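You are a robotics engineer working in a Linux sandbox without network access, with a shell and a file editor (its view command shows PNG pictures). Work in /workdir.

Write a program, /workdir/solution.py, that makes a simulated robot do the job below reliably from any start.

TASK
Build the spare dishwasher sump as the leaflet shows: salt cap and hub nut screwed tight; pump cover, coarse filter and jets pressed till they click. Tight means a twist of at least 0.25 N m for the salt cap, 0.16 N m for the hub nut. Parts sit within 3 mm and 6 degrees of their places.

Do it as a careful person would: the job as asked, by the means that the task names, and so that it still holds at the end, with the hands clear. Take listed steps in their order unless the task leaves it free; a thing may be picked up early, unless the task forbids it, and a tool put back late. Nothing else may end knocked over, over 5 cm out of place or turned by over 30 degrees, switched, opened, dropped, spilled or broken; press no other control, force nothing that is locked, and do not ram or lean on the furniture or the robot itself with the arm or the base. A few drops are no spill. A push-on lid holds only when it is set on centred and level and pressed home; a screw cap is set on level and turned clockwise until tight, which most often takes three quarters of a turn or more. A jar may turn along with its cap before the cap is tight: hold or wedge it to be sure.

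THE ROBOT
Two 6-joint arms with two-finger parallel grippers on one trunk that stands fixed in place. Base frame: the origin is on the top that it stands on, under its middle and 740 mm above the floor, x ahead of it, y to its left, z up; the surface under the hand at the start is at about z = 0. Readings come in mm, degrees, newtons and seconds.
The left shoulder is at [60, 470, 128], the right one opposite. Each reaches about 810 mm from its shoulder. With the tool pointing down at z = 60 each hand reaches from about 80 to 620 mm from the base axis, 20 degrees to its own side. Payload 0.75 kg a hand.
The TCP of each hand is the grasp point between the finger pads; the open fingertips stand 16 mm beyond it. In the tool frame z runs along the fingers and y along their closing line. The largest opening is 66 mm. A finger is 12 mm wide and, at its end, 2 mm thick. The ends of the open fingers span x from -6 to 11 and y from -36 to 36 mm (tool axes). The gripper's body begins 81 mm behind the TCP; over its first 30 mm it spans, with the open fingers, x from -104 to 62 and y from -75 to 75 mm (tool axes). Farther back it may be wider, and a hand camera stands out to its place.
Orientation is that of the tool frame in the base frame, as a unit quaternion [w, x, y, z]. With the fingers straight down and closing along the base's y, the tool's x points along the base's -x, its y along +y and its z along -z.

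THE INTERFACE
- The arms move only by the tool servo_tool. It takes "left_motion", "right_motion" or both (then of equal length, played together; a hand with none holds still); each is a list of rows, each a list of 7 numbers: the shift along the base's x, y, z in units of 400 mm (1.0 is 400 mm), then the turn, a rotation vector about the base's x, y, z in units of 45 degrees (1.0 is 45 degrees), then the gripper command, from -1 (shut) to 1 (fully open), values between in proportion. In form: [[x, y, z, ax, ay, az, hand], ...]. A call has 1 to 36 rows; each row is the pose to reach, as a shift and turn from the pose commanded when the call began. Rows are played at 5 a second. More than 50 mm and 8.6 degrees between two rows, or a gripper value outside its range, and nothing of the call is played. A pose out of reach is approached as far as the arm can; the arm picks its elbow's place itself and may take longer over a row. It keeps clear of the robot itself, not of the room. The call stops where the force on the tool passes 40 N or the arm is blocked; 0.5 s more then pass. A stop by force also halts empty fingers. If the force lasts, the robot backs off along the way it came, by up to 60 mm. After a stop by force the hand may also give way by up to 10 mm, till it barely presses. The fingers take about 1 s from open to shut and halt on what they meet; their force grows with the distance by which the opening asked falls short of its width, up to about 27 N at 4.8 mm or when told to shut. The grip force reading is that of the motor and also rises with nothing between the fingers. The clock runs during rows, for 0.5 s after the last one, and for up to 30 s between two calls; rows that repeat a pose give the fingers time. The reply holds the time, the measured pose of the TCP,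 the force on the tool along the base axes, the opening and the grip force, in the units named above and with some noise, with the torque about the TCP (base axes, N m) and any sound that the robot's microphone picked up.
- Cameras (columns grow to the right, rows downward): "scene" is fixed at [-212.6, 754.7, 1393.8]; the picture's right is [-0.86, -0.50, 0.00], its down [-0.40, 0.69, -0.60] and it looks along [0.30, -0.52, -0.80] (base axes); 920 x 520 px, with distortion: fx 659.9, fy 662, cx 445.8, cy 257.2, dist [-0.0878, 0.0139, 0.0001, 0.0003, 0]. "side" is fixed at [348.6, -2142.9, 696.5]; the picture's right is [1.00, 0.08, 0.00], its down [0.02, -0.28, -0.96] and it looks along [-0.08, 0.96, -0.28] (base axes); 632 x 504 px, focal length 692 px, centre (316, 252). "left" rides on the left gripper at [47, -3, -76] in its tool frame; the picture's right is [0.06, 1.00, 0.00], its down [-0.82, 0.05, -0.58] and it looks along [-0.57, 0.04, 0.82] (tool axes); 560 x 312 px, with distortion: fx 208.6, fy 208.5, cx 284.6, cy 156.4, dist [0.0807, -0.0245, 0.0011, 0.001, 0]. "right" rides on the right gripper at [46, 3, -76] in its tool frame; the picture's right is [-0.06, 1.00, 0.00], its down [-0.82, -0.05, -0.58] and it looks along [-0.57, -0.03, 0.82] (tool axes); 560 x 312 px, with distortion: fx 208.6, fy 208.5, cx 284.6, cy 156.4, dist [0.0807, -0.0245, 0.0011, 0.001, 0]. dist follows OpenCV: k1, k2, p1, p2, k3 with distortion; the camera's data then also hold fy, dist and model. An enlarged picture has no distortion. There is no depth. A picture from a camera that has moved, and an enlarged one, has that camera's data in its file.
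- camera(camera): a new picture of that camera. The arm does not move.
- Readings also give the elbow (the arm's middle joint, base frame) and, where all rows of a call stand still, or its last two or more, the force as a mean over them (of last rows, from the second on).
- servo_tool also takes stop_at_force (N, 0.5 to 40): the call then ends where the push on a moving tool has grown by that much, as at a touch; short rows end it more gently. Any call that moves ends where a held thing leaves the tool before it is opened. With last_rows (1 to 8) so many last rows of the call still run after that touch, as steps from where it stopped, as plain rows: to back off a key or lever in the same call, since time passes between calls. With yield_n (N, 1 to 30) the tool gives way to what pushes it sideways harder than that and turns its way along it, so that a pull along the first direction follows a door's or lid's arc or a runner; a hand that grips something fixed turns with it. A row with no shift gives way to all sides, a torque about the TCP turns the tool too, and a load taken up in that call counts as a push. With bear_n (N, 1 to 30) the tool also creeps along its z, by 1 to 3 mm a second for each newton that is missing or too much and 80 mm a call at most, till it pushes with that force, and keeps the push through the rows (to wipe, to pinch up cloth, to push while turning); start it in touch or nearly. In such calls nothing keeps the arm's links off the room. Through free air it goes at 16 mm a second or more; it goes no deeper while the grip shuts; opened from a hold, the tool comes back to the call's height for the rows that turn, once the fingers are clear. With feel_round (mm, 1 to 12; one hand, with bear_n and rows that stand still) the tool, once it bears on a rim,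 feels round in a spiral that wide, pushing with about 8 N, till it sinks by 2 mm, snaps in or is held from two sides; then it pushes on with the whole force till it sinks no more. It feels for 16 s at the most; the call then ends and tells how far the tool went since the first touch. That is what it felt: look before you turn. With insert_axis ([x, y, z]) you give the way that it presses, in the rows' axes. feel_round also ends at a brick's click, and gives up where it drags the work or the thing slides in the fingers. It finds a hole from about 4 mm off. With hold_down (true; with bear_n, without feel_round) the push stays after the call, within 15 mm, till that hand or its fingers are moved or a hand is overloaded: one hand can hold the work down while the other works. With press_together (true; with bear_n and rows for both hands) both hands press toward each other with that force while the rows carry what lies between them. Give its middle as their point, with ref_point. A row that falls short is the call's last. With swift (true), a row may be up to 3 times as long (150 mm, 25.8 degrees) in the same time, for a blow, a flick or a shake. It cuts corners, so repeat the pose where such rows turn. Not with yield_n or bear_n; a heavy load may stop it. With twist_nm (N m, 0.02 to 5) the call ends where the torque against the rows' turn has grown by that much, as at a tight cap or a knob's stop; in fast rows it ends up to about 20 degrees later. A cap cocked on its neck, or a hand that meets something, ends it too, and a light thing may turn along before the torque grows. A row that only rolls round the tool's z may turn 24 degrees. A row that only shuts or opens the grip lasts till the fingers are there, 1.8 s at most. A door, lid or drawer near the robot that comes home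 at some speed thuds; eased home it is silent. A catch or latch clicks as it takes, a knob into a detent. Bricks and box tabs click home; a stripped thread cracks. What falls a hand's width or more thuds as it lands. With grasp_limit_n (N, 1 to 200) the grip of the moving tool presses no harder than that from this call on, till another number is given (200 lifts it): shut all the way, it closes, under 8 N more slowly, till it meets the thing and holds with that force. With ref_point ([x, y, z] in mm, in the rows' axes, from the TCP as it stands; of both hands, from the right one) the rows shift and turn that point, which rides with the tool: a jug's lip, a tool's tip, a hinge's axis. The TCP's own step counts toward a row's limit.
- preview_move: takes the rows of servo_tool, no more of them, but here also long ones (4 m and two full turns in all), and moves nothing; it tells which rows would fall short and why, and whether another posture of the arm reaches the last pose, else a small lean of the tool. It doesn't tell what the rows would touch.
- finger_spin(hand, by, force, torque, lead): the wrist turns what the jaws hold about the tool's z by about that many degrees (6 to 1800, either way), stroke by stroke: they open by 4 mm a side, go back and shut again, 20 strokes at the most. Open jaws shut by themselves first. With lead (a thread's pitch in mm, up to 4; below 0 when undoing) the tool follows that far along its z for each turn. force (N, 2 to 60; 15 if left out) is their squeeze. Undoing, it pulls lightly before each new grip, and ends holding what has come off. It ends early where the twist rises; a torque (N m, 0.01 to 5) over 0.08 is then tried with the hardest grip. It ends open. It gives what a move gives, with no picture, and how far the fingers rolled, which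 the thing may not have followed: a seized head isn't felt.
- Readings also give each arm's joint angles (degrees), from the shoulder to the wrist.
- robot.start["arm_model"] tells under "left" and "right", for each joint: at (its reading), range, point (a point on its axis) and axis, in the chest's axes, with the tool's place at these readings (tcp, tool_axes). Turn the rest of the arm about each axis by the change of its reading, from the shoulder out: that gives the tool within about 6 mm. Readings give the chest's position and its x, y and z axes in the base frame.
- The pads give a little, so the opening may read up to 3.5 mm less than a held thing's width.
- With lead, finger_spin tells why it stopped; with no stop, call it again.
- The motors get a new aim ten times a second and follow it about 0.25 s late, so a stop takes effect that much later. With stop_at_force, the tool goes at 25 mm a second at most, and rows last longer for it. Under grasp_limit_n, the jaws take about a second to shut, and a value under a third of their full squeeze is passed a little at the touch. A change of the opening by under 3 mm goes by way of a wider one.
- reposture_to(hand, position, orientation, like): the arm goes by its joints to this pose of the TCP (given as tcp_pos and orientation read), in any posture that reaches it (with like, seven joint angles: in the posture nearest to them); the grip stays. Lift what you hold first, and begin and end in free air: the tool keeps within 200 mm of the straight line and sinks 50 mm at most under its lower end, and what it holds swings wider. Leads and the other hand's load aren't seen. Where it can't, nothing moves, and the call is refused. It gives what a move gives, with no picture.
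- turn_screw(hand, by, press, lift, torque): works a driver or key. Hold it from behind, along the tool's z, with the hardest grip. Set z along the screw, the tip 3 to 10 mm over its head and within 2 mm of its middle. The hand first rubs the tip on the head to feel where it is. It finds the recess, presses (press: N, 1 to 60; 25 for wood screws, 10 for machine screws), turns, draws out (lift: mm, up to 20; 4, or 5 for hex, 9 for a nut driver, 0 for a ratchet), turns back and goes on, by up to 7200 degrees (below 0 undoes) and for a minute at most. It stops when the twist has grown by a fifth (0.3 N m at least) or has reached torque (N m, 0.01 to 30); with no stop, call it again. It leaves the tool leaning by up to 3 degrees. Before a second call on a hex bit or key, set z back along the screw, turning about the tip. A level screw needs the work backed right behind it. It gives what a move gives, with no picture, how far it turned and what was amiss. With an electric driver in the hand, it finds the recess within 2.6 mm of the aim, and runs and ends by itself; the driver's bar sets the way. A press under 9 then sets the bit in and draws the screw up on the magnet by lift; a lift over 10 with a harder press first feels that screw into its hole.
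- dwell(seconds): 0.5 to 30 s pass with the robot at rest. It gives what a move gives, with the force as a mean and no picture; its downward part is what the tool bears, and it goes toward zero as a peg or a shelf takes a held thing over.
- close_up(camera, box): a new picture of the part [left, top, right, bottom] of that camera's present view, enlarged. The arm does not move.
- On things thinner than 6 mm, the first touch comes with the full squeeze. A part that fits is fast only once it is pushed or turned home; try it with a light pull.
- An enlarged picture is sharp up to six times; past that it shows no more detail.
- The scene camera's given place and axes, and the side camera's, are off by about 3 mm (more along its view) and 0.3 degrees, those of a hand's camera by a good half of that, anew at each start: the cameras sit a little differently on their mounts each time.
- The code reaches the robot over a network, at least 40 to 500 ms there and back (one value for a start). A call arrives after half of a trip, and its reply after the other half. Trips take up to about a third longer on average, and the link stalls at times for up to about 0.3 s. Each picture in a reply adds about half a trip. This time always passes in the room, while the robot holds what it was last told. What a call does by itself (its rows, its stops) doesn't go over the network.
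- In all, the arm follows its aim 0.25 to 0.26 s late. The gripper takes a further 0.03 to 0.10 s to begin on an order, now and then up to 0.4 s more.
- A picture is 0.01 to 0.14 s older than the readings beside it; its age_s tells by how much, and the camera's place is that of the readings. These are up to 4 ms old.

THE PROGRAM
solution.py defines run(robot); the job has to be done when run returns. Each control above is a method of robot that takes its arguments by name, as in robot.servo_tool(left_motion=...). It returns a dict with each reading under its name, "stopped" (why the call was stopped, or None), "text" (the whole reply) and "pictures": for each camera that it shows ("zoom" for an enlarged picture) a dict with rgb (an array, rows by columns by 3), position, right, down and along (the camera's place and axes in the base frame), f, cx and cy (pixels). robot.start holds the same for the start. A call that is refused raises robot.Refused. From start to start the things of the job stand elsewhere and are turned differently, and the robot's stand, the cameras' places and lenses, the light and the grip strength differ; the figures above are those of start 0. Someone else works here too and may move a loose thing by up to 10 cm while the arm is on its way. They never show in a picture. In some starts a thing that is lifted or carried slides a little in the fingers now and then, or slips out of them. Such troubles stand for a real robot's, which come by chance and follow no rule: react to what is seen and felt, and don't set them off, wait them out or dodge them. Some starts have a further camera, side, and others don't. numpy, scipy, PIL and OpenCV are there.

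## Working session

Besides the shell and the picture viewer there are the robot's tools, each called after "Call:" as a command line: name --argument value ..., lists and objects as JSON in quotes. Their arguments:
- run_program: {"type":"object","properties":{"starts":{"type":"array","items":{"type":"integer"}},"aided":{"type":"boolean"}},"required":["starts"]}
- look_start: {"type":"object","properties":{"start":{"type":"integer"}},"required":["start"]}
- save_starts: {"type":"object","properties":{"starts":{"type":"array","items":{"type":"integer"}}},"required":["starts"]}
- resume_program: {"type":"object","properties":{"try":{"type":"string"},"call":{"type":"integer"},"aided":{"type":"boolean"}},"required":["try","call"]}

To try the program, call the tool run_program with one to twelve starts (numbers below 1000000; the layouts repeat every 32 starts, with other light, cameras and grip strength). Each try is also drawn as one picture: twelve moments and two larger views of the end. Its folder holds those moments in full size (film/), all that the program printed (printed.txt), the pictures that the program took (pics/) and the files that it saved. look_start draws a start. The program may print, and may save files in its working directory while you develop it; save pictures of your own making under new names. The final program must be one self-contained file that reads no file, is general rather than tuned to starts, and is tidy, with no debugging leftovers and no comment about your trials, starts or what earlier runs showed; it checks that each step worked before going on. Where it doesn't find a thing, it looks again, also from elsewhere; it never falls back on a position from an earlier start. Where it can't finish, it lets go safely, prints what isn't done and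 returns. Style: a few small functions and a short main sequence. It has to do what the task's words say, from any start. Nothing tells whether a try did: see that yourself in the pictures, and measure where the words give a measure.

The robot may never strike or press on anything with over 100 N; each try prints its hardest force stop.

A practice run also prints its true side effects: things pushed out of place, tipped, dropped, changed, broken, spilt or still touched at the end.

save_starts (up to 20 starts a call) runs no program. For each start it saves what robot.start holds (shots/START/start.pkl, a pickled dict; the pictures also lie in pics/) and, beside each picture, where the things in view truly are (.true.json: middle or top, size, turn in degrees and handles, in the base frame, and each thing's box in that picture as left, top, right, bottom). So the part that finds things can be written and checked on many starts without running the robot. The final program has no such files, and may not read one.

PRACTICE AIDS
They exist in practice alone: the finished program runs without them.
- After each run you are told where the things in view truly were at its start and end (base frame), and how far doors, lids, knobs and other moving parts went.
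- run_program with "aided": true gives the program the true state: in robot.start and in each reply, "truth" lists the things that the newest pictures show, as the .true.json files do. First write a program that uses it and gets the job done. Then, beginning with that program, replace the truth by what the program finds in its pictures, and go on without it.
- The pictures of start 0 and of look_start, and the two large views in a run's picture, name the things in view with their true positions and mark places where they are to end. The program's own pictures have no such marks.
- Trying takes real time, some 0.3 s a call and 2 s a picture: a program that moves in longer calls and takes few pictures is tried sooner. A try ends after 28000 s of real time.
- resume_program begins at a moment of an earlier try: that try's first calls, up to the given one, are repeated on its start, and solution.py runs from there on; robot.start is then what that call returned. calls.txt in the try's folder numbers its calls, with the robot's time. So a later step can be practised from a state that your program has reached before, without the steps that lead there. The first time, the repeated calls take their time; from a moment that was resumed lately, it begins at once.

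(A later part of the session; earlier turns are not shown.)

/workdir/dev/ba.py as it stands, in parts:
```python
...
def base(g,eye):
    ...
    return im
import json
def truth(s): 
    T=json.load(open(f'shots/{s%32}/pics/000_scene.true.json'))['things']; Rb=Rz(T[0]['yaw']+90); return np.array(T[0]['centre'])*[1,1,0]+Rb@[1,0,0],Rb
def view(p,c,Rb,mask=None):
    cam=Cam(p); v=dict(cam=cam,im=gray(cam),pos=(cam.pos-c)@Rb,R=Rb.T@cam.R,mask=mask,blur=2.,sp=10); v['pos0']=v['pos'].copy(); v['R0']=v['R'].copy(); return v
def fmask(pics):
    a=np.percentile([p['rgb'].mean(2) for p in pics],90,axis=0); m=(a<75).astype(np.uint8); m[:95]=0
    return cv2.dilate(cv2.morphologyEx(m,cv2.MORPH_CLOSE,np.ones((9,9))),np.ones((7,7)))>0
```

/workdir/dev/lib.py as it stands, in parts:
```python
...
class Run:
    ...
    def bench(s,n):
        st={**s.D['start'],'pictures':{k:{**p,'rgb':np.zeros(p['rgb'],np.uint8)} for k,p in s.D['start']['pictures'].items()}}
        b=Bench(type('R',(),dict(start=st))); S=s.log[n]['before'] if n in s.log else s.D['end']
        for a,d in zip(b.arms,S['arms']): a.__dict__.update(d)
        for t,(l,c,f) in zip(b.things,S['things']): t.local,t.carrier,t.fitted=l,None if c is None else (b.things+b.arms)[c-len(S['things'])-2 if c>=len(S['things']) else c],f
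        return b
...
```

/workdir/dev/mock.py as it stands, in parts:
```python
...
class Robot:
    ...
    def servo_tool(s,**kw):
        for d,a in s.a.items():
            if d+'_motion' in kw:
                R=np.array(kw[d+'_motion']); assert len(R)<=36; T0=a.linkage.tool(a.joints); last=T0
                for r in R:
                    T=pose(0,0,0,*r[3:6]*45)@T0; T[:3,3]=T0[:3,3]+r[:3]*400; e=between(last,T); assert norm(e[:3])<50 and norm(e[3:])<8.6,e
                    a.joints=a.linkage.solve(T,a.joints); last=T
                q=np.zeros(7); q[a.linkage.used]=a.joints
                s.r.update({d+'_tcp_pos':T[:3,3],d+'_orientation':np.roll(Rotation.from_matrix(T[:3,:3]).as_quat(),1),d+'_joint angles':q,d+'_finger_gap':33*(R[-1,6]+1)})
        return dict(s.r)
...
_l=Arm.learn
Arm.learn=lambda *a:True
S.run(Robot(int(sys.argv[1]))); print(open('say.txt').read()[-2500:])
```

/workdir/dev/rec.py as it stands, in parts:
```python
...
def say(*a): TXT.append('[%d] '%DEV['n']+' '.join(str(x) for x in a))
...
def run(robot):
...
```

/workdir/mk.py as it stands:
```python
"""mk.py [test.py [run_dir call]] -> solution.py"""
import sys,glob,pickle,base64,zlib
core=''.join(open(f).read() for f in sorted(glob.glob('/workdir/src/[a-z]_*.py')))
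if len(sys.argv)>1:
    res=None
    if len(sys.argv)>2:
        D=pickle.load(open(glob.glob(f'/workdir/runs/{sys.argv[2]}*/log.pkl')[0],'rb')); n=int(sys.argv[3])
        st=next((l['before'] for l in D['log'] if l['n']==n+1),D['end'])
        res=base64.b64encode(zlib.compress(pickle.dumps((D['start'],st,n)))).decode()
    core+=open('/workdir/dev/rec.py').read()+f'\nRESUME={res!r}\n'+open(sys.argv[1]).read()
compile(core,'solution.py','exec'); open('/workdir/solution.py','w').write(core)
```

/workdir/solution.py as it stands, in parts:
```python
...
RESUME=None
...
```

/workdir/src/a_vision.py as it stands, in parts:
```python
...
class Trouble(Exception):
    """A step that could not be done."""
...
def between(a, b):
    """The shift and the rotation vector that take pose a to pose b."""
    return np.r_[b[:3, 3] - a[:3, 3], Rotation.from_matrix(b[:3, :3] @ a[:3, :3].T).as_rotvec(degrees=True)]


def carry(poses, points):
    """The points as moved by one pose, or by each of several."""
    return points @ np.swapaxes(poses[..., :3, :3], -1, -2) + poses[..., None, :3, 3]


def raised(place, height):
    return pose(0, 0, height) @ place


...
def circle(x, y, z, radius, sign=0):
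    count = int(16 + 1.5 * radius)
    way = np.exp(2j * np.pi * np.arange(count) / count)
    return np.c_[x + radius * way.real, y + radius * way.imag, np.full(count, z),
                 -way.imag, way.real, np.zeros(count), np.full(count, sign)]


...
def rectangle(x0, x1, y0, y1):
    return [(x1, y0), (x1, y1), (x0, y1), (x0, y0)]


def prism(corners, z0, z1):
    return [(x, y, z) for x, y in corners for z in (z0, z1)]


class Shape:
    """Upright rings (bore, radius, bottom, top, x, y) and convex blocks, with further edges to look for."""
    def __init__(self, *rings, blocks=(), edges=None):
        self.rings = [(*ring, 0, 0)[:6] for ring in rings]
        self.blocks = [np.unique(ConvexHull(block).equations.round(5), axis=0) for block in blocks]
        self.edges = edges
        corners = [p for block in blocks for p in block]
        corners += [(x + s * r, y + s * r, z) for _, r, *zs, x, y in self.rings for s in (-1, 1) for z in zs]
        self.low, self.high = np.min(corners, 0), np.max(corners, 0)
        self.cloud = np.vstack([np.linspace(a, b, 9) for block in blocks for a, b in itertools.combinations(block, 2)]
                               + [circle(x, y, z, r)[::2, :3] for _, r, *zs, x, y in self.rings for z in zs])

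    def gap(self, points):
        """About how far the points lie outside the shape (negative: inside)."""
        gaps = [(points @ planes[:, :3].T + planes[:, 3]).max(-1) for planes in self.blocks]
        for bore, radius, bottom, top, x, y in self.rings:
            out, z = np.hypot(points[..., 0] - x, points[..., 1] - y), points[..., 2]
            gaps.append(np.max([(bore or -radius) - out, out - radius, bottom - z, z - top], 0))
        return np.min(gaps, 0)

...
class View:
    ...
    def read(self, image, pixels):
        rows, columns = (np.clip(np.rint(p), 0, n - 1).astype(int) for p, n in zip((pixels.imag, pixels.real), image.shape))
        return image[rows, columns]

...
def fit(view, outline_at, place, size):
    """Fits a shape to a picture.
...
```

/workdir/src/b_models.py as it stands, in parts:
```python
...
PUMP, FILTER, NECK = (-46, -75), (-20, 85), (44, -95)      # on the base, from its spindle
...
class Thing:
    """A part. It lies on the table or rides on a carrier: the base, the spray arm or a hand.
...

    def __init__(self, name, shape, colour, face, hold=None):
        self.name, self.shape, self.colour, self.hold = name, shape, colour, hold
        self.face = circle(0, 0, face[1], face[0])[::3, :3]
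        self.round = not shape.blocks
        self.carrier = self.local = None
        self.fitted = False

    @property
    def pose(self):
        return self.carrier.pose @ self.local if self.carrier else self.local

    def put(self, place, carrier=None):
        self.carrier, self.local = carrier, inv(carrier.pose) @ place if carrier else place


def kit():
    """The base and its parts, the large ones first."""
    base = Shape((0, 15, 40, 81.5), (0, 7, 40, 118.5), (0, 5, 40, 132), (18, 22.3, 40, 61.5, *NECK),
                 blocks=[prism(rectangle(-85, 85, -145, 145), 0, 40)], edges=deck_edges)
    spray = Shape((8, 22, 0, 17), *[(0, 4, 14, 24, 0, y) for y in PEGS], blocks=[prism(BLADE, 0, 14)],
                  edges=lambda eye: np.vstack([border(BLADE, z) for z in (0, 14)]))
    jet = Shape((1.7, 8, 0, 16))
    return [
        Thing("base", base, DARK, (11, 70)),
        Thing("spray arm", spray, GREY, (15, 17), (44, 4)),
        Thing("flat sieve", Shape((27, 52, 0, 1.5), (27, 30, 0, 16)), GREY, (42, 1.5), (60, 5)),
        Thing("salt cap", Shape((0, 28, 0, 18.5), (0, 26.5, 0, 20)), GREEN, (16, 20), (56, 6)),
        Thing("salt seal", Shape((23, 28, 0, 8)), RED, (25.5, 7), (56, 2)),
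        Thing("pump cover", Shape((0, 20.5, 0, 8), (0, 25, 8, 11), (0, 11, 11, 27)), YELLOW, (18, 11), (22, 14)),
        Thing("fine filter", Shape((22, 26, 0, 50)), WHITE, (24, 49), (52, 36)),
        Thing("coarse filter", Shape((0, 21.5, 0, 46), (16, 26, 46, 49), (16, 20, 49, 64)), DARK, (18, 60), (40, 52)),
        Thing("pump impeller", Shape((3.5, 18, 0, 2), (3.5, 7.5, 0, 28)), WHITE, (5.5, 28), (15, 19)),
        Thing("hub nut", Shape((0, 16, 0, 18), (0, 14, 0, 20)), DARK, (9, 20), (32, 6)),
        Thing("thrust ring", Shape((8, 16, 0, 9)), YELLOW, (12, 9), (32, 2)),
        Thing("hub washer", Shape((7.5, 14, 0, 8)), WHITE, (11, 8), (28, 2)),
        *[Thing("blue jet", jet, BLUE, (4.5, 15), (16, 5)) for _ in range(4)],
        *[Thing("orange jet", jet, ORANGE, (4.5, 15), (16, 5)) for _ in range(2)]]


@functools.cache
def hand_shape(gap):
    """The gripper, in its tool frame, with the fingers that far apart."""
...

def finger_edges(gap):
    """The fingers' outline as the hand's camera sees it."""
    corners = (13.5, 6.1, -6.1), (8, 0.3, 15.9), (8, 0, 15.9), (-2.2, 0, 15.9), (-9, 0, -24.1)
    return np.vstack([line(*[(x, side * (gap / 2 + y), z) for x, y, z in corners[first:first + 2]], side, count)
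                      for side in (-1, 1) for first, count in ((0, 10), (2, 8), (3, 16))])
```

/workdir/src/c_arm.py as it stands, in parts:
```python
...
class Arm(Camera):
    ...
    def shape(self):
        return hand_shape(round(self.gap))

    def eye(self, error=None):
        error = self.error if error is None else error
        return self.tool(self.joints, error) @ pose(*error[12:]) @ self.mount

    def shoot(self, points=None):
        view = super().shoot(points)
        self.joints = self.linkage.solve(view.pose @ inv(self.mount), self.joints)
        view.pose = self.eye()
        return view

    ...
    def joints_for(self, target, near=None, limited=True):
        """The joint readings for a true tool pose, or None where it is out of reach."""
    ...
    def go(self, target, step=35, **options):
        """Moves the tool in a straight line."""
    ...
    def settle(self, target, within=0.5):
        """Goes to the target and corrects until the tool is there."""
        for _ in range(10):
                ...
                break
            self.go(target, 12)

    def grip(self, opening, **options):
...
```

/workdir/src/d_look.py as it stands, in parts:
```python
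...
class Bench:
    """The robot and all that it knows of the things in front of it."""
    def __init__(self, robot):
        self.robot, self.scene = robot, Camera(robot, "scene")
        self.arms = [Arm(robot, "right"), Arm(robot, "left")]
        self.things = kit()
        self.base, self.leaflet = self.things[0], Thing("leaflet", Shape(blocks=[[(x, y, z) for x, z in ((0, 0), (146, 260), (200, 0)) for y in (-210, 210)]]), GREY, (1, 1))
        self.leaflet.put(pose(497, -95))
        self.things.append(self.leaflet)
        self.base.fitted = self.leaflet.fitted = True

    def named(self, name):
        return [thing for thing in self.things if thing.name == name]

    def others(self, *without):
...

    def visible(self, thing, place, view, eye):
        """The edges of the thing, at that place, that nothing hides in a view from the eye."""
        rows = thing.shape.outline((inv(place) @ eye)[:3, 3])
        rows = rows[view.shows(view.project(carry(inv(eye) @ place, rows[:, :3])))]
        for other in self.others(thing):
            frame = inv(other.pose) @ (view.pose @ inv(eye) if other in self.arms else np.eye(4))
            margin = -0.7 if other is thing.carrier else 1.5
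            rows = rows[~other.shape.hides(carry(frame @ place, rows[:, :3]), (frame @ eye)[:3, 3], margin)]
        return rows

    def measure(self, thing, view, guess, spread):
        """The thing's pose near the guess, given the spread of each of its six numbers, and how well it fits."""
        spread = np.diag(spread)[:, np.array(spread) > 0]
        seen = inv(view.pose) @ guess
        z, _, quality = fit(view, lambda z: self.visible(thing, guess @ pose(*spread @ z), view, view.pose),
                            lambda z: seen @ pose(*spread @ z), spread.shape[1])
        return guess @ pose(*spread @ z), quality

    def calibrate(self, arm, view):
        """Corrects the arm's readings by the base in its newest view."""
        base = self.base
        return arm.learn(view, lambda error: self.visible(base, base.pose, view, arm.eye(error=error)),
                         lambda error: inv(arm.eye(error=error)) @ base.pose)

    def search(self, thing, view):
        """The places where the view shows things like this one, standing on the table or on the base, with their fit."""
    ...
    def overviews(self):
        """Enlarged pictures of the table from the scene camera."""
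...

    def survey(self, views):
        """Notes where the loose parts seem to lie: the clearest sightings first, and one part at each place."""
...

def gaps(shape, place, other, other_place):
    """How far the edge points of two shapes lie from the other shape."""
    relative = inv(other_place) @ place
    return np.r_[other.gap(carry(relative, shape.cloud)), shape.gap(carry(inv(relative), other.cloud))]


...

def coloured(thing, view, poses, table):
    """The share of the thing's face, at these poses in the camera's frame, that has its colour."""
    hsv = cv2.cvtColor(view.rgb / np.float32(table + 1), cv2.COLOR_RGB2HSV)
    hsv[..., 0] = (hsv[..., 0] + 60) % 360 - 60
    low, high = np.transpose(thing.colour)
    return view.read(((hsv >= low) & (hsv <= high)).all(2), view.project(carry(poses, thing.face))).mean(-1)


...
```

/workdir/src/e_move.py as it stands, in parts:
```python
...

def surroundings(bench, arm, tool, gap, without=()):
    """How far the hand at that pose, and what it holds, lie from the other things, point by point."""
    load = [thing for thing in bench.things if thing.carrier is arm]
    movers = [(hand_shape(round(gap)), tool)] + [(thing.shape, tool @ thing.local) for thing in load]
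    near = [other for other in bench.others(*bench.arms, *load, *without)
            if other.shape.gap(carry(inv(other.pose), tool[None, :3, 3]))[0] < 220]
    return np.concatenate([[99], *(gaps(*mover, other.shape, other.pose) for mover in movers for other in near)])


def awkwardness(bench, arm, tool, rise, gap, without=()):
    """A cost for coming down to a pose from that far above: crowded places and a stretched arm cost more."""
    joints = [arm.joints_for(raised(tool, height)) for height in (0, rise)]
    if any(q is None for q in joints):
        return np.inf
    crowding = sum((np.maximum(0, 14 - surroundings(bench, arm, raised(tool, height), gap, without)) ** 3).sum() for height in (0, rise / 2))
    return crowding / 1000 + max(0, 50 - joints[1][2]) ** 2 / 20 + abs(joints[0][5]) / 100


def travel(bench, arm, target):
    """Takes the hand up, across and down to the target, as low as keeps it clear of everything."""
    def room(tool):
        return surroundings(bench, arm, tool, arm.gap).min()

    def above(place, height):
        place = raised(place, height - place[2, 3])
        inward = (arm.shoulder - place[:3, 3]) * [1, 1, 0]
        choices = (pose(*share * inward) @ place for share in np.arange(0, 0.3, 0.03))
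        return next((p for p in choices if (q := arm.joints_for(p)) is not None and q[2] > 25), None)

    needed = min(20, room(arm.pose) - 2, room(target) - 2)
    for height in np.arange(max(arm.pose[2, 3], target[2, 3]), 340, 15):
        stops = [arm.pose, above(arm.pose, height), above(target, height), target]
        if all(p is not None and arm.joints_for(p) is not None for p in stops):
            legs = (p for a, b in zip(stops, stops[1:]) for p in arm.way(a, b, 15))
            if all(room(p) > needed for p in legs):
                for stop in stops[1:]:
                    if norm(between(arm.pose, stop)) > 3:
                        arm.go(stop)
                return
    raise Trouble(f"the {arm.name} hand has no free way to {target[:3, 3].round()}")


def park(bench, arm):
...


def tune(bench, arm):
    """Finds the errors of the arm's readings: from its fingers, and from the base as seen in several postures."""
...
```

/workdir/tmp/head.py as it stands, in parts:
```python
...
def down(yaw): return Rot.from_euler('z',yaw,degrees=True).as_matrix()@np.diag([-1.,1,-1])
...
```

View /workdir/tmp/a.png

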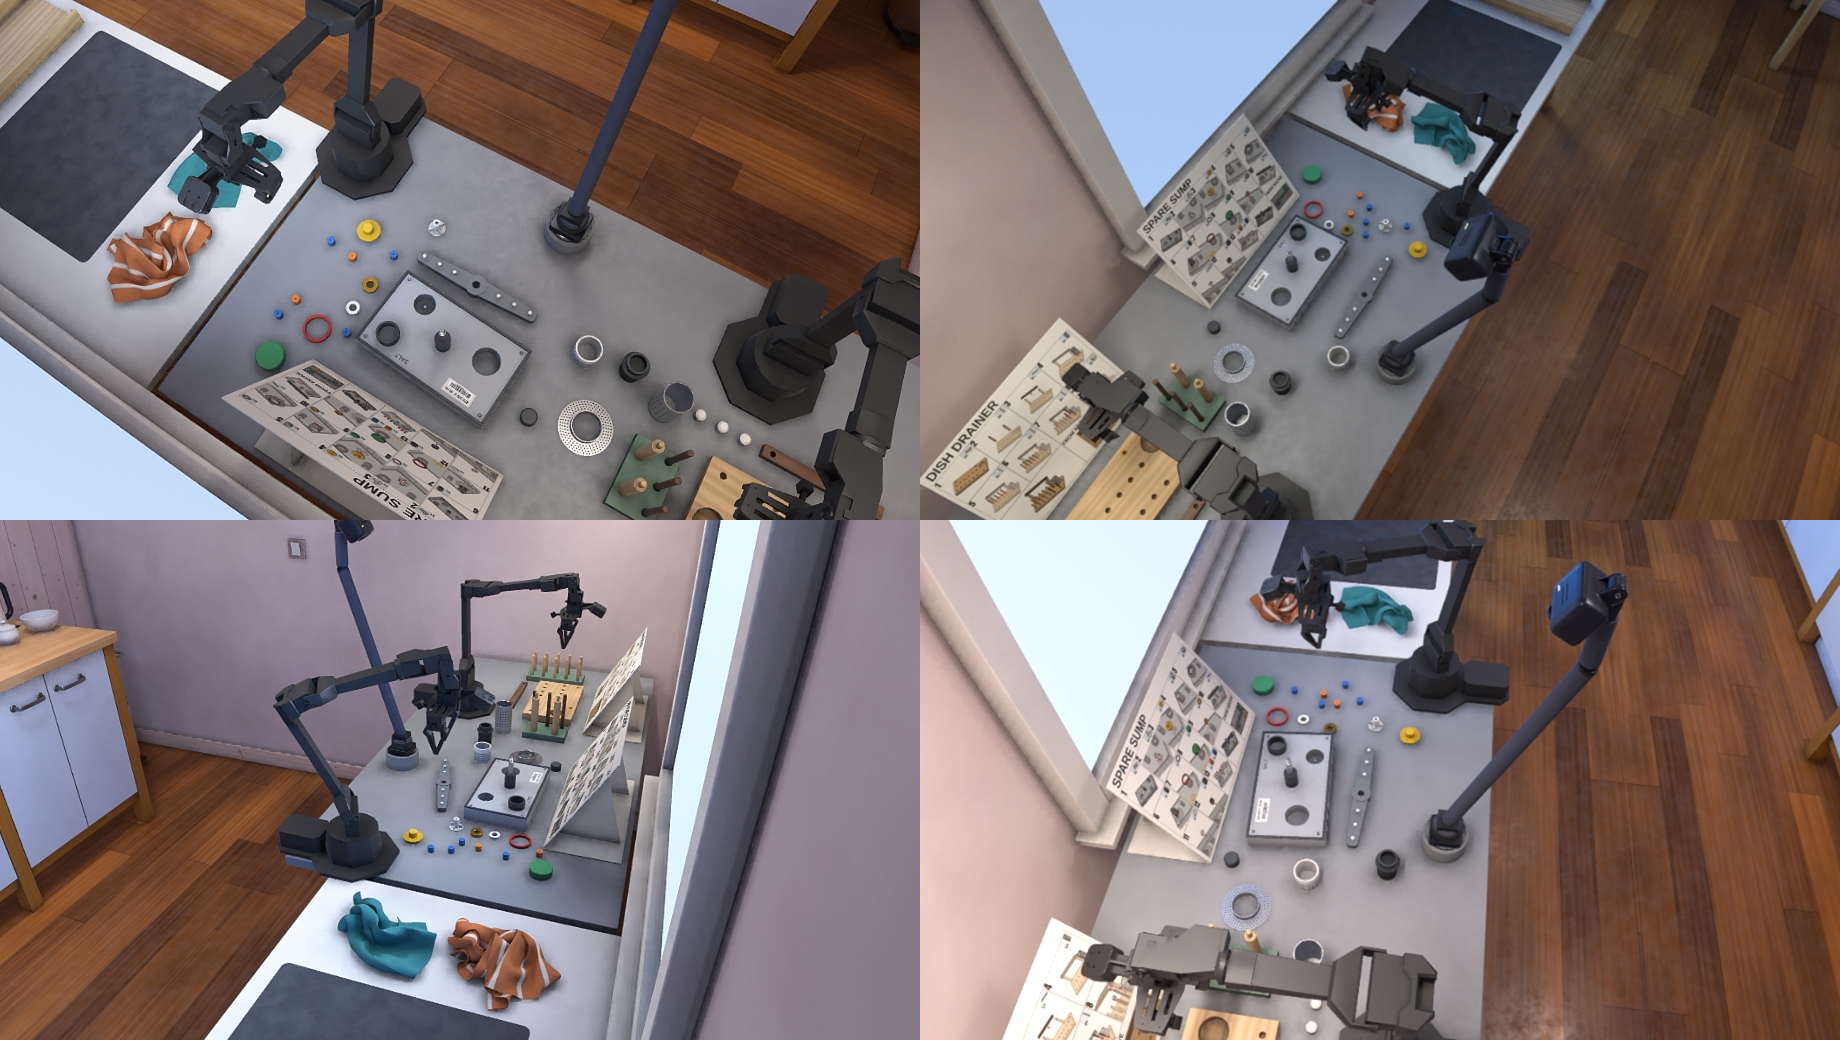

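```bash
cd /workdir && python - <<'E'
p='/workdir/src/b_models.py'; s=open(p).read()
s=s.replace('''@functools.cache
def hand_shape''','''def keep_out():
    """The zones that the hands stay out of: the robot's own stands, the leaflet and the neighbouring kit."""
    leaflet = [(x, y, z) for x, z in ((497, 0), (643, 260), (700, 0)) for y in (-305, 115)]
    zones = [Shape((0, 108, 0, 20, 60, y), (0, 80, 0, 300, 60, y)) for y in (-470, 470)]
    zones += [Shape((0, 55, 0, 700)), Shape(blocks=[leaflet]), Shape(blocks=[prism(rectangle(200, 285, 268, 340), 0, 105)]),
              Shape(blocks=[prism(rectangle(260, 460, 310, 700), 0, 150)])]
    return [Thing("zone", shape, place=np.eye(4)) for shape in zones]


@functools.cache
def hand_shape''')
s=s.replace('''    def __init__(self, name, shape, colour, face, hold=None):
        self.name, self.shape, self.colour, self.hold = name, shape, colour, hold
''','''    def __init__(self, name, shape, colour=None, face=(1, 0), hold=None, place=None):
        self.name, self.shape, self.colour, self.hold = name, shape, colour, hold
''').replace('''        self.carrier = self.local = None
        self.fitted = False
''','''        self.carrier, self.local, self.fitted = None, place, hold is None
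''')
open(p,'w').write(s)
p='/workdir/src/d_look.py'; s=open(p).read()
i,j=s.index('        self.things = kit()'),s.index('    def named')
s=s[:i]+'''        self.things = kit() + keep_out()
        self.base = self.things[0]

'''+s[j:]
s=s.replace('''        for other in self.others(thing):
            frame''','''        for other in self.others(thing, *self.named("zone")):
            frame''')
open(p,'w').write(s)
E
cat > src/f_hand.py <<'E'


# ---------------------------------------------------------------- handling one part

def box(part, place, margin=8):
    """The corners of a box round the part at that place."""
    low, high = part.shape.low - margin, part.shape.high + margin
    return carry(place, np.array(prism(rectangle(low[0], high[0], low[1], high[1]), 0, high[2] - margin)))


def grasp(part, lean):
    """The tool's pose in the frame of the gripped part. A part that is screwed on lies on the tool's axis."""
    return pose(0, 0, part.hold[1] + 6, 0, 0, 0 if part.round else 90) @ pose(ry=180 + lean) @ pose(-0.5 if part.twist else -2.8, 0, -10)


def best_turn(bench, arm, part, place, tool, rise):
    """The cost and the part's pose for the handiest way round that the tool can stand at the part."""
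    turned = [place @ pose(rz=yaw) for yaw in range(0, 360, 15 if part.round else 180)]
    costs = [awkwardness(bench, arm, p @ tool, rise, min(part.hold[0] + 14, 66), [part]) for p in turned]
    return min(costs), turned[int(np.argmin(costs))]


def plan(bench, part, seat, rise, arms):
    """The cost, the arm and the lean for taking the part to its seat in one go."""
    options = []
    for lean in (0,) if part.twist else (0, 12, 24, -12, -24):
        for arm in arms:
            cost = best_turn(bench, arm, part, part.pose, grasp(part, lean), 60)[0]
            if cost < np.inf:
                options.append((cost + best_turn(bench, arm, part, seat, grasp(part, lean), rise)[0] + abs(lean) / 6, arm, lean))
        if options and min(option[0] for option in options) < 5:
            break
    return min(options, key=lambda option: option[0], default=(np.inf, None, 0))


def pick(bench, arm, part, lean):
    """Looks at the part from close above, grips it and lifts it."""
    tool = grasp(part, lean)
    part.put(best_turn(bench, arm, part, part.pose, tool, 60)[1])
    travel(bench, arm, raised(part.pose @ tool, 55))
    arm.grip(66)
    view = arm.shoot(box(part, part.pose, 16))
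    place, quality = bench.measure(part, view, part.pose, (4, 4, 0.5, 0, 0, 0 if part.round else 2))
    if quality < 0.4:
        raise Trouble(f"the {part.name} is not where it was")
    part.put(raised(place, (part.pose - place)[2, 3]))
    arm.grip(part.hold[0] + 14)
    arm.settle(raised(part.pose @ tool, part.shape.high[2] - part.hold[1] + 8), 1)
    lower(arm, part.pose @ tool)
    arm.grip(0)
    if abs(arm.gap - part.hold[0] + 1.5) > 3:
        raise Trouble(f"the {part.name} is not in the fingers")
    part.put(part.pose, arm)
    part.local[1, 3] = 0
    arm.go(raised(arm.pose, 30))


def lower(arm, target, steered=np.inf):
    """Lets the tool down to the target in small steps, until it is there or something holds it up.

    It is steered sideways for the first so many mm. Returns how far the command has run ahead of the tool.
    """
    push, top = 0, arm.pose[2, 3]
    while (height := (arm.pose - target)[2, 3]) > 0.5 and push < 7:
        step = min(height, 2.5)
        arm.go(raised(target, height - step) if top - arm.pose[2, 3] < steered and push < 4 else raised(arm.pose, -step))
        sank = height - (arm.pose - target)[2, 3]
        push = max(0, push + step - 1.3 * sank)
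    return push


def check_hold(bench, arm, part, view):
    """Measures how the part lies in the fingers."""
    if abs(arm.gap - part.hold[0] + 1.5) > 3:
        raise Trouble(f"the {part.name} has slipped out")
    tool = arm.pose
    fits = [bench.measure(part, view, part.pose, spread, tool) for spread in ((1.5, 0.4, 1, 0.4, 1, 0.4), (4, 0.5, 4, 0.5, 6, 1))]
    place, quality = fits[1] if fits[1][1] > fits[0][1] + 0.07 else fits[0]
    say('hold', part.name, between(part.local, inv(tool) @ place), [round(float(f[1]), 2) for f in fits])
    part.put(place, arm)


def insert(bench, arm, part, seat, lead):
    """Brings the held part over its seat, lines it up by sight and lets it down. It meets its seat lead mm above."""
    seat = best_turn(bench, arm, part, seat, inv(part.local), lead + 20)[1]
    travel(bench, arm, raised(seat @ inv(part.local), lead + 20))
    for points in None, np.vstack([box(part, part.pose), box(part, raised(seat, lead))]):
        view = arm.shoot(points)
        if not bench.calibrate(arm, view) and points is None:
            raise Trouble("the base is not where it was")
    check_hold(bench, arm, part, view)
    target = seat @ inv(part.local)
    arm.settle(raised(target, lead + 9))
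    push = lower(arm, raised(target, -8), 11)
    say('seated', part.name, between(target, arm.pose), push, arm.force)
    return push


def let_go(arm, part, push):
    arm.go(raised(arm.pose, push / 2))
    arm.grip(part.hold[0] + 8)
    arm.go(raised(arm.pose, 45), 12)
E
python - <<'E'
p='/workdir/src/d_look.py'; s=open(p).read()
i,j=s.index('    def measure'),s.index('    def calibrate')
s=s[:i]+'''    def measure(self, thing, view, guess, spread, frame=None):
        """The thing's pose near the guess, and how well it fits.

        The spread is that of shifts and turns in the given frame, or in the thing's own.
        """
        frame = guess if frame is None else frame
        spread, rest = np.diag(spread)[:, np.array(spread) > 0], inv(frame) @ guess
        seen = inv(view.pose) @ frame
        z, _, quality = fit(view, lambda z: self.visible(thing, frame @ pose(*spread @ z) @ rest, view, view.pose),
                            lambda z: seen @ pose(*spread @ z) @ rest, spread.shape[1])
        return frame @ pose(*spread @ z) @ rest, quality

'''+s[j:]
open(p,'w').write(s)
p='/workdir/src/b_models.py'; s=open(p).read()
s=s.replace("hold=None, place=None):\n        self.name, self.shape, self.colour, self.hold = name, shape, colour, hold","hold=None, twist=0, place=None):\n        self.name, self.shape, self.colour, self.hold, self.twist = name, shape, colour, hold, twist")
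s=s.replace("GREEN, (16, 20), (56, 6))","GREEN, (16, 20), (56, 6), 0.25)").replace("DARK, (9, 20), (32, 6))","DARK, (9, 20), (32, 6), 0.16)")
open(p,'w').write(s)
E
cat > tests/t1.py <<'E'
def prepare(b):
    for a in b.arms: park(b,a)
    views=b.overviews()
    b.base.put(max((f for v in views for f in b.search(b.base,v)),key=lambda f:f[0])[1])
    b.survey(views)
    for t in b.things[:18]: say(t.name, None if t.pose is None else t.pose[:3,3])
    for a in b.arms[::-1]: tune(b,a); say(a.error); park(b,a)
def press(arm):
    z=arm.pose[2,3]; push=0
    for k in range(12):
        arm.go(raised(arm.pose,-2.5)); push+=2.5
        say('press',round(arm.pose[2,3]-z,1),arm.force,arm.gap,[l for l in arm.reply['text'].split('\n') if not l.startswith(('left','right','chest','clock'))])
        if 'click' in arm.reply['text'] or arm.reply['stopped']: break
    return push
def do(b,name,xyz,lead,click=False):
    part=b.named(name)[0]; seat=b.base.pose@pose(*xyz)
    cost,arm,lean=plan(b,part,seat,lead+20,b.arms); say('PLAN',name,cost,arm.name,lean)
    for a in b.arms:
        if a is not arm: park(b,a)
    pick(b,arm,part,lean); say('gap',arm.gap)
    push=insert(b,arm,part,seat,lead)
    if click: push+=press(arm)
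    part.put(seat,b.base); let_go(arm,part,push); part.fitted=True
    v=arm.shoot(box(part,seat)); P,q=b.measure(part,v,seat,(1,1,3,2,2,0)); say('check',between(seat,P),q)
def test(b):
    if not RESUME: prepare(b)
    say('READY')
    do(b,'pump impeller',(*PUMP,10),30)
    do(b,'pump cover',(*PUMP,32),8,True)
    do(b,'fine filter',(*FILTER,10),30)
    do(b,'flat sieve',(*FILTER,40),20)
    do(b,'coarse filter',(*FILTER,14),46,True)
    do(b,'salt seal',(*NECK,40),22)
    do(b,'thrust ring',(0,0,82),51)
E
sed -i "s/s.r.update({d+'_tcp_pos'/s.r.update({'stopped':None,d+'_tcp_pos'/; s/d+'_finger_gap':33\*(R\[-1,6\]+1)/d+'_finger_gap':33*(R[-1,6]+1) if R[-1,6]>-1 else WIDTH[0]/" dev/mock.py && sed -i "s/^Arm.learn=lambda \*a:True/Arm.learn=lambda *a:True\nWIDTH=[0]; _g=S.grasp\ndef g(part,lean): WIDTH[0]=part.hold[0]-1.5; return _g(part,lean)\nS.grasp=g; _m=Bench.measure\nBench.measure=lambda s,t,v,g,*a:(g,.9) if sys._getframe(1).f_code.co_name!='search' else _m(s,t,v,g,*a)/" dev/mock.py && python mk.py tests/t1.py && time python dev/mock.py 12
```

```text
5 if part.round else 180)]
              ~~~~~~^~~~~~~~~~~~~~
ValueError: matmul: Input operand 0 does not have enough dimensions (has 0, gufunc core with signature (n?,k),(k,m?)->(n?,m?) requires 1)

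calls 33 cpu 72
[7] base [344.45 -80.29   0.  ]
[7] spray arm [198.35 -90.62   0.  ]
[7] flat sieve [335.35 225.51   0.  ]
[7] salt cap [ 528.64 -359.47    0.  ]
[7] salt seal [ 436.33 -314.41    0.  ]
[7] pump cover [ 205.74 -345.03    0.  ]
[7] fine filter [212.18 162.07   0.  ]
[7] coarse filter None
[7] pump impeller None
[7] hub nut [374.38 124.36   0.  ]
[7] thrust ring [ 305.17 -275.98    0.  ]
[7] hub washer [ 363.19 -278.78    0.  ]
[7] blue jet [ 452.38 -397.23    0.  ]
[7] blue jet [ 266.46 -399.04    0.  ]
[7] blue jet [ 226.16 -269.59    0.  ]
[7] blue jet [ 413.7  -259.25    0.  ]
[7] orange jet [ 408.92 -385.28    0.  ]
[7] orange jet [ 273.62 -340.09    0.  ]
[18] [0. 0. 0. 0. 0. 0. 0. 0. 0. 0. 0. 0. 0. 0. 0. 0. 0. 0.]
[31] [0. 0. 0. 0. 0. 0. 0. 0. 0. 0. 0. 0. 0. 0. 0. 0. 0. 0.]
[33] READY
[33] Traceback (most recent call last):
  File "/workdir/solution.py", line 805, in run
    try: test(b)
         ~~~~^^^
  File "/workdir/solution.py", line 839, in test
    do(b,'pump impeller',(*PUMP,10),30)
    ~~^^^^^^^^^^^^^^^^^^^^^^^^^^^^^^^^^
  File "/workdir/solution.py", line 828, in do
    cost,arm,lean=plan(b,part,seat,lead+20,b.arms); say('PLAN',name,cost,arm.name,lean)
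                  ~~~~^^^^^^^^^^^^^^^^^^^^^^^^^^^^
  File "/workdir/solution.py", line 683, in plan
    cost = best_turn(bench, arm, part, part.pose, grasp(part, lean), 60)[0]
           ~~~~~~~~~^^^^^^^^^^^^^^^^^^^^^^^^^^^^^^^^^^^^^^^^^^^^^^^^^^^^
  File "/workdir/solution.py", line 673, in best_turn
    turned = [place @ pose(rz=yaw) for yaw in range(0, 360, 15 if part.round else 180)]
              ~~~~~~^~~~~~~~~~~~~~
ValueError: matmul: Input operand 0 does not have enough dimensions (has 0, gufunc core with signature (n?,k),(k,m?)->(n?,m?) requires 1)


real	1m8.789s
user	1m10.907s
sys	0m2.048s
```

```bash
cd /workdir && python - <<'E'
p='/workdir/dev/mock.py'; s=open(p).read()
s=s.replace("S.run(Robot(","""import json
TR=json.load(open(f'/workdir/shots/{sys.argv[1]}/pics/000_scene.true.json'))['things']
def srch(s,t,v):
    L=[x for x in TR if x['name'].endswith(t.name)] or [dict(centre=c,yaw=0) for c in((409,-398),(274,-352))]
    return [(.9,pose(*x['centre'][:2],0,0,0,x['yaw']+90)) for x in L]
Bench.search=srch
S.run(Robot(""")
open(p,'w').write(s)
E
time python dev/mock.py 12
```

```text
calls 368 cpu 51
.  0.  0. -0.] [0.9, 0.9]
[72] seated pump impeller [-0. -0. -8.  0. -0. -0.] 0 [-0.4  0.2  0.7]
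[76] check [0. 0. 0. 0. 0. 0.] 0.9
[76] PLAN pump cover 91.37706803881616 right 0
[93] gap 20.5
[97] hold pump cover [-0.  0. -0.  0.  0. -0.] [0.9, 0.9]
[108] seated pump cover [-0. -0. -8. -0. -0. -0.] 0 [-0.4  0.2  0.7]
[109] press -2.5 [-0.4  0.2  0.7] 20.5 []
[110] press -5.0 [-0.4  0.2  0.7] 20.5 []
[111] press -7.5 [-0.4  0.2  0.7] 20.5 []
[112] press -10.0 [-0.4  0.2  0.7] 20.5 []
[113] press -12.5 [-0.4  0.2  0.7] 20.5 []
[114] press -15.0 [-0.4  0.2  0.7] 20.5 []
[115] press -17.5 [-0.4  0.2  0.7] 20.5 []
[116] press -20.0 [-0.4  0.2  0.7] 20.5 []
[117] press -22.5 [-0.4  0.2  0.7] 20.5 []
[118] press -25.0 [-0.4  0.2  0.7] 20.5 []
[119] press -27.5 [-0.4  0.2  0.7] 20.5 []
[120] press -30.0 [-0.4  0.2  0.7] 20.5 []
[124] check [0. 0. 0. 0. 0. 0.] 0.9
[124] PLAN fine filter 89.82925618109884 left 24
[143] gap 50.5
[148] hold fine filter [-0.  0. -0.  0.  0. -0.] [0.9, 0.9]
[168] seated fine filter [-0.  0. -8.  0. -0. -0.] 0 [0.3 0.4 0.3]
[172] check [0. 0. 0. 0. 0. 0.] 0.9
[172] PLAN flat sieve 217.57180041828775 left 24
[188] gap 58.5
[193] hold flat sieve [ 0. -0.  0.  0. -0. -0.] [0.9, 0.9]
[209] seated flat sieve [-0.  0. -8.  0. -0. -0.] 0 [0.3 0.4 0.3]
[213] check [0. 0. 0. 0. 0. 0.] 0.9
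[213] PLAN coarse filter 106.97212975704387 left 12
[229] gap 38.5
[234] hold coarse filter [-0.  0. -0.  0. -0.  0.] [0.9, 0.9]
[260] seated coarse filter [-0.   0.  -7.5  0.  -0.  -0. ] 0 [0.3 0.4 0.3]
[261] press -2.5 [0.3 0.4 0.3] 38.5 []
[262] press -5.0 [0.3 0.4 0.3] 38.5 []
[263] press -7.5 [0.3 0.4 0.3] 38.5 []
[264] press -10.0 [0.3 0.4 0.3] 38.5 []
[265] press -12.5 [0.3 0.4 0.3] 38.5 []
[266] press -15.0 [0.3 0.4 0.3] 38.5 []
[267] press -17.5 [0.3 0.4 0.3] 38.5 []
[268] press -20.0 [0.3 0.4 0.3] 38.5 []
[269] press -22.5 [0.3 0.4 0.3] 38.5 []
[270] press -25.0 [0.3 0.4 0.3] 38.5 []
[271] press -27.5 [0.3 0.4 0.3] 38.5 []
[272] press -30.0 [0.3 0.4 0.3] 38.5 []
[276] check [0. 0. 0. 0. 0. 0.] 0.9
[276] PLAN salt seal 298.9861535391242 right 24
[292] gap 54.5
[297] hold salt seal [ 0.  0.  0. -0. -0.  0.] [0.9, 0.9]
[314] seated salt seal [-0. -0. -8. -0. -0.  0.] 0 [-0.4  0.2  0.7]
[318] check [0. 0. 0. 0. 0. 0.] 0.9
[318] PLAN thrust ring 21.886206297214283 right 0
[332] gap 30.5
[336] hold thrust ring [ 0.  0.  0.  0. -0.  0.] [0.9, 0.9]
[364] seated thrust ring [-0.  -0.  -7.5  0.   0.  -0. ] 0 [-0.4  0.2  0.7]
[368] check [0. 0. 0. 0. 0. 0.] 0.9

real	0m51.854s
user	0m51.954s
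sys	0m0.080s
```

```bash
cd /workdir && python - <<'E'
p='/workdir/src/b_models.py'; s=open(p).read()
i,j=s.index('@functools.cache\ndef hand_shape'),s.index('def finger_edges')
s=s[:i]+'''HAND = Shape(blocks=[prism(rectangle(-20, 20, -80, 80), -105, -76), prism(rectangle(20, 64, -22, 22), -95, -68),
                     prism(rectangle(-116, 40, -26, 26), -145, -95)])


@functools.cache
def fingers(gap):
    """The fingers, that far apart, in the tool frame."""
    sections = (16, -2.2, 8, 2), (-24, -9, 24, 17), (-76, -31, 34, 28)
    return Shape(blocks=[[(x, side * (gap / 2 + y), z) for z, *xs, thick in sections for x in xs for y in (0, thick)]
                         for side in (-1, 1)])


'''+s[j:]
s=s.replace("np.linspace(a, b, 9) for block","np.linspace(a, b, 9) for block")
open(p,'w').write(s)
p='/workdir/src/c_arm.py'; s=open(p).read()
s=s.replace("hand_shape(round(self.gap))","fingers(round(self.gap))")
open(p,'w').write(s)
p='/workdir/src/e_move.py'; s=open(p).read()
i,j=s.index('def surroundings'),s.index('def travel')
s=s[:i]+'''def surroundings(bench, arm, tool, gap, without=()):
    """How far the hand at that pose, its fingers and what they hold lie from each thing near by."""
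    load = [thing for thing in bench.things if thing.carrier is arm]
    movers = [(HAND, tool), (fingers(round(gap)), tool)] + [(thing.shape, tool @ thing.local) for thing in load]
    return np.array([99] + [clearance(shape, place, other) for shape, place in movers
                            for other in bench.others(*bench.arms, *load, *without)])


def awkwardness(bench, arm, tool, rise, gap, without=()):
    """A cost for coming down to a pose from that far above: crowded places and a stretched arm cost more."""
    joints = [arm.joints_for(raised(tool, height)) for height in (0, rise)]
    if any(q is None for q in joints):
        return np.inf
    room = np.min([surroundings(bench, arm, raised(tool, height), gap, without) for height in (0, rise / 3, rise)], 0)
    strain = max(0, 45 - joints[1][2]) ** 2 / 20 + max(0, joints[0][2] - 140) ** 2 / 20 + abs(joints[0][5]) / 100
    return (np.maximum(0, 14 - room) ** 3).sum() / 100 + strain


'''+s[j:]
open(p,'w').write(s)
p='/workdir/src/d_look.py'; s=open(p).read()
i,j=s.index('def gaps('),s.index('def coloured')
s=s[:i]+'''def clearance(shape, place, other):
    """About how far a shape at that place lies from another thing."""
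    relative = inv(other.pose) @ place
    rough = other.shape.gap(carry(relative, (shape.low + shape.high)[None] / 2))[0] - norm(shape.high - shape.low) / 2
    if rough > 25:
        return rough
    return min(other.shape.gap(carry(relative, shape.cloud)).min(), shape.gap(carry(inv(relative), other.shape.cloud)).min())


def overlap(thing, place, other):
    return (norm((place - other.pose)[:2, 3]) < max(thing.shape.high[0], other.shape.high[0])
            or clearance(thing.shape, place, other) < -2)


'''+s[j:]
open(p,'w').write(s)
p='/workdir/src/a_vision.py'; s=open(p).read()
old=s[s.index("        self.cloud = np.vstack"):s.index("    def gap(self")]
new='''        self.cloud = np.vstack([np.linspace(a, b, 9) for block in blocks for a, b in itertools.combinations(block, 2)
                                if np.isclose(a, b).sum() > 1 or len(block) == 12]
                               + [circle(x, y, z, r)[::2, :3] for _, r, *zs, x, y in self.rings for z in zs])

'''
print(old)
E
sed -i 's/abs(lean) \/ 6/abs(lean) \/ 3/; s/for option in options) < 5:/for option in options) < 30:/' src/f_hand.py; python mk.py tests/t1.py && time python dev/mock.py 12 >/dev/null; grep PLAN tmp/mock/say.txt; tail -3 tmp/mock/say.txt
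```

```text
        self.cloud = np.vstack([np.linspace(a, b, 9) for block in blocks for a, b in itertools.combinations(block, 2)]
                               + [circle(x, y, z, r)[::2, :3] for _, r, *zs, x, y in self.rings for z in zs])


[33] PLAN pump impeller 156.5979353683108 right 0
[76] PLAN pump cover 10.216537587281575 right 0
[124] PLAN fine filter 5.371534923961225 left 0
[171] PLAN flat sieve 10.7765810420748 left 0
[211] PLAN coarse filter 10.599843219508113 left 0
[274] PLAN salt seal 17.620722285947842 right 0
[315] PLAN thrust ring 2.3507644781123433 right 0
[333] hold thrust ring [-0. -0. -0.  0. -0. -0.] [0.9, 0.9]
[361] seated thrust ring [-0.  -0.  -7.5  0.   0.  -0. ] 0 [-0.4  0.2  0.7]
[365] check [0. 0. 0. 0. 0. 0.] 0.9
real	0m28.095s
user	0m28.072s
sys	0m0.103s
```

Call:
run_program --starts '[12]'

```text
start 12: the program ran to its end; ended at 586 s after 401 calls; force stops 1, the hardest at 45 N; side effects: none; picture: runs/014_start12/film.png
truly, at the start (base frame, mm): sump base middle [347.0, -94.0, 66.0], turned -94.0 degrees; pump impeller middle [129.0, -240.0, 14.0], turned -123.0 degrees; fine filter middle [218.0, 147.0, 25.0], turned -122.0 degrees; flat sieve middle [340.0, 209.0, 8.0], turned -71.0 degrees; salt seal middle [438.0, -329.0, 4.0], turned -96.0 degrees; thrust ring middle [308.0, -289.0, 5.0], turned -83.0 degrees; spray arm middle [203.0, -104.0, 12.0], turned -90.0 degrees; hub washer middle [366.0, -292.0, 4.0], turned -88.0 degrees; pump cover middle [209.0, -357.0, 14.0], turned -75.0 degrees; coarse filter middle [202.0, 236.0, 32.0], turned -73.0 degrees; salt cap middle [531.0, -373.0, 10.0], turned -79.0 degrees; hub nut middle [379.0, 109.0, 10.0], turned -98.0 degrees; blue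 jet middle [230.0, -283.0, 8.0], turned -99.0 degrees; blue jet middle [269.0, -412.0, 8.0], turned -68.0 degrees; blue jet middle [416.0, -272.0, 8.0], turned -106.0 degrees; blue jet middle [454.0, -411.0, 8.0], turned -61.0 degrees
truly, at the end (base frame, mm): sump base middle [345.0, -95.0, 66.0], turned -94.0 degrees; fine filter middle [333.0, -8.0, 35.0], turned -126.0 degrees; flat sieve middle [334.0, -9.0, 48.0], turned -60.0 degrees; salt seal middle [384.0, -193.0, 58.0], turned -39.0 degrees; thrust ring middle [347.0, -95.0, 87.0], turned -70.0 degrees; spray arm middle [203.0, -104.0, 12.0], turned -90.0 degrees; hub washer middle [366.0, -292.0, 4.0], turned -88.0 degrees; pump cover middle [295.0, -167.0, 48.0], turned -49.0 degrees; coarse filter middle [333.0, -9.0, 47.0], turned 13.0 degrees; salt cap middle [531.0, -373.0, 10.0], turned -79.0 degrees; hub nut middle [379.0, 109.0, 10.0], turned -98.0 degrees; blue jet middle [230.0, -283.0, 8.0], turned -99.0 degrees; blue jet middle [269.0, -412.0, 8.0], turned -68.0 degrees; blue jet middle [416.0, -272.0, 8.0], turned -106.0 degrees; blue jet middle [454.0, -411.0, 8.0], turned -61.0 degrees; orange jet middle [276.0, -353.0, 8.0], turned -113.0 degrees
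calls 401 cpu 101
```

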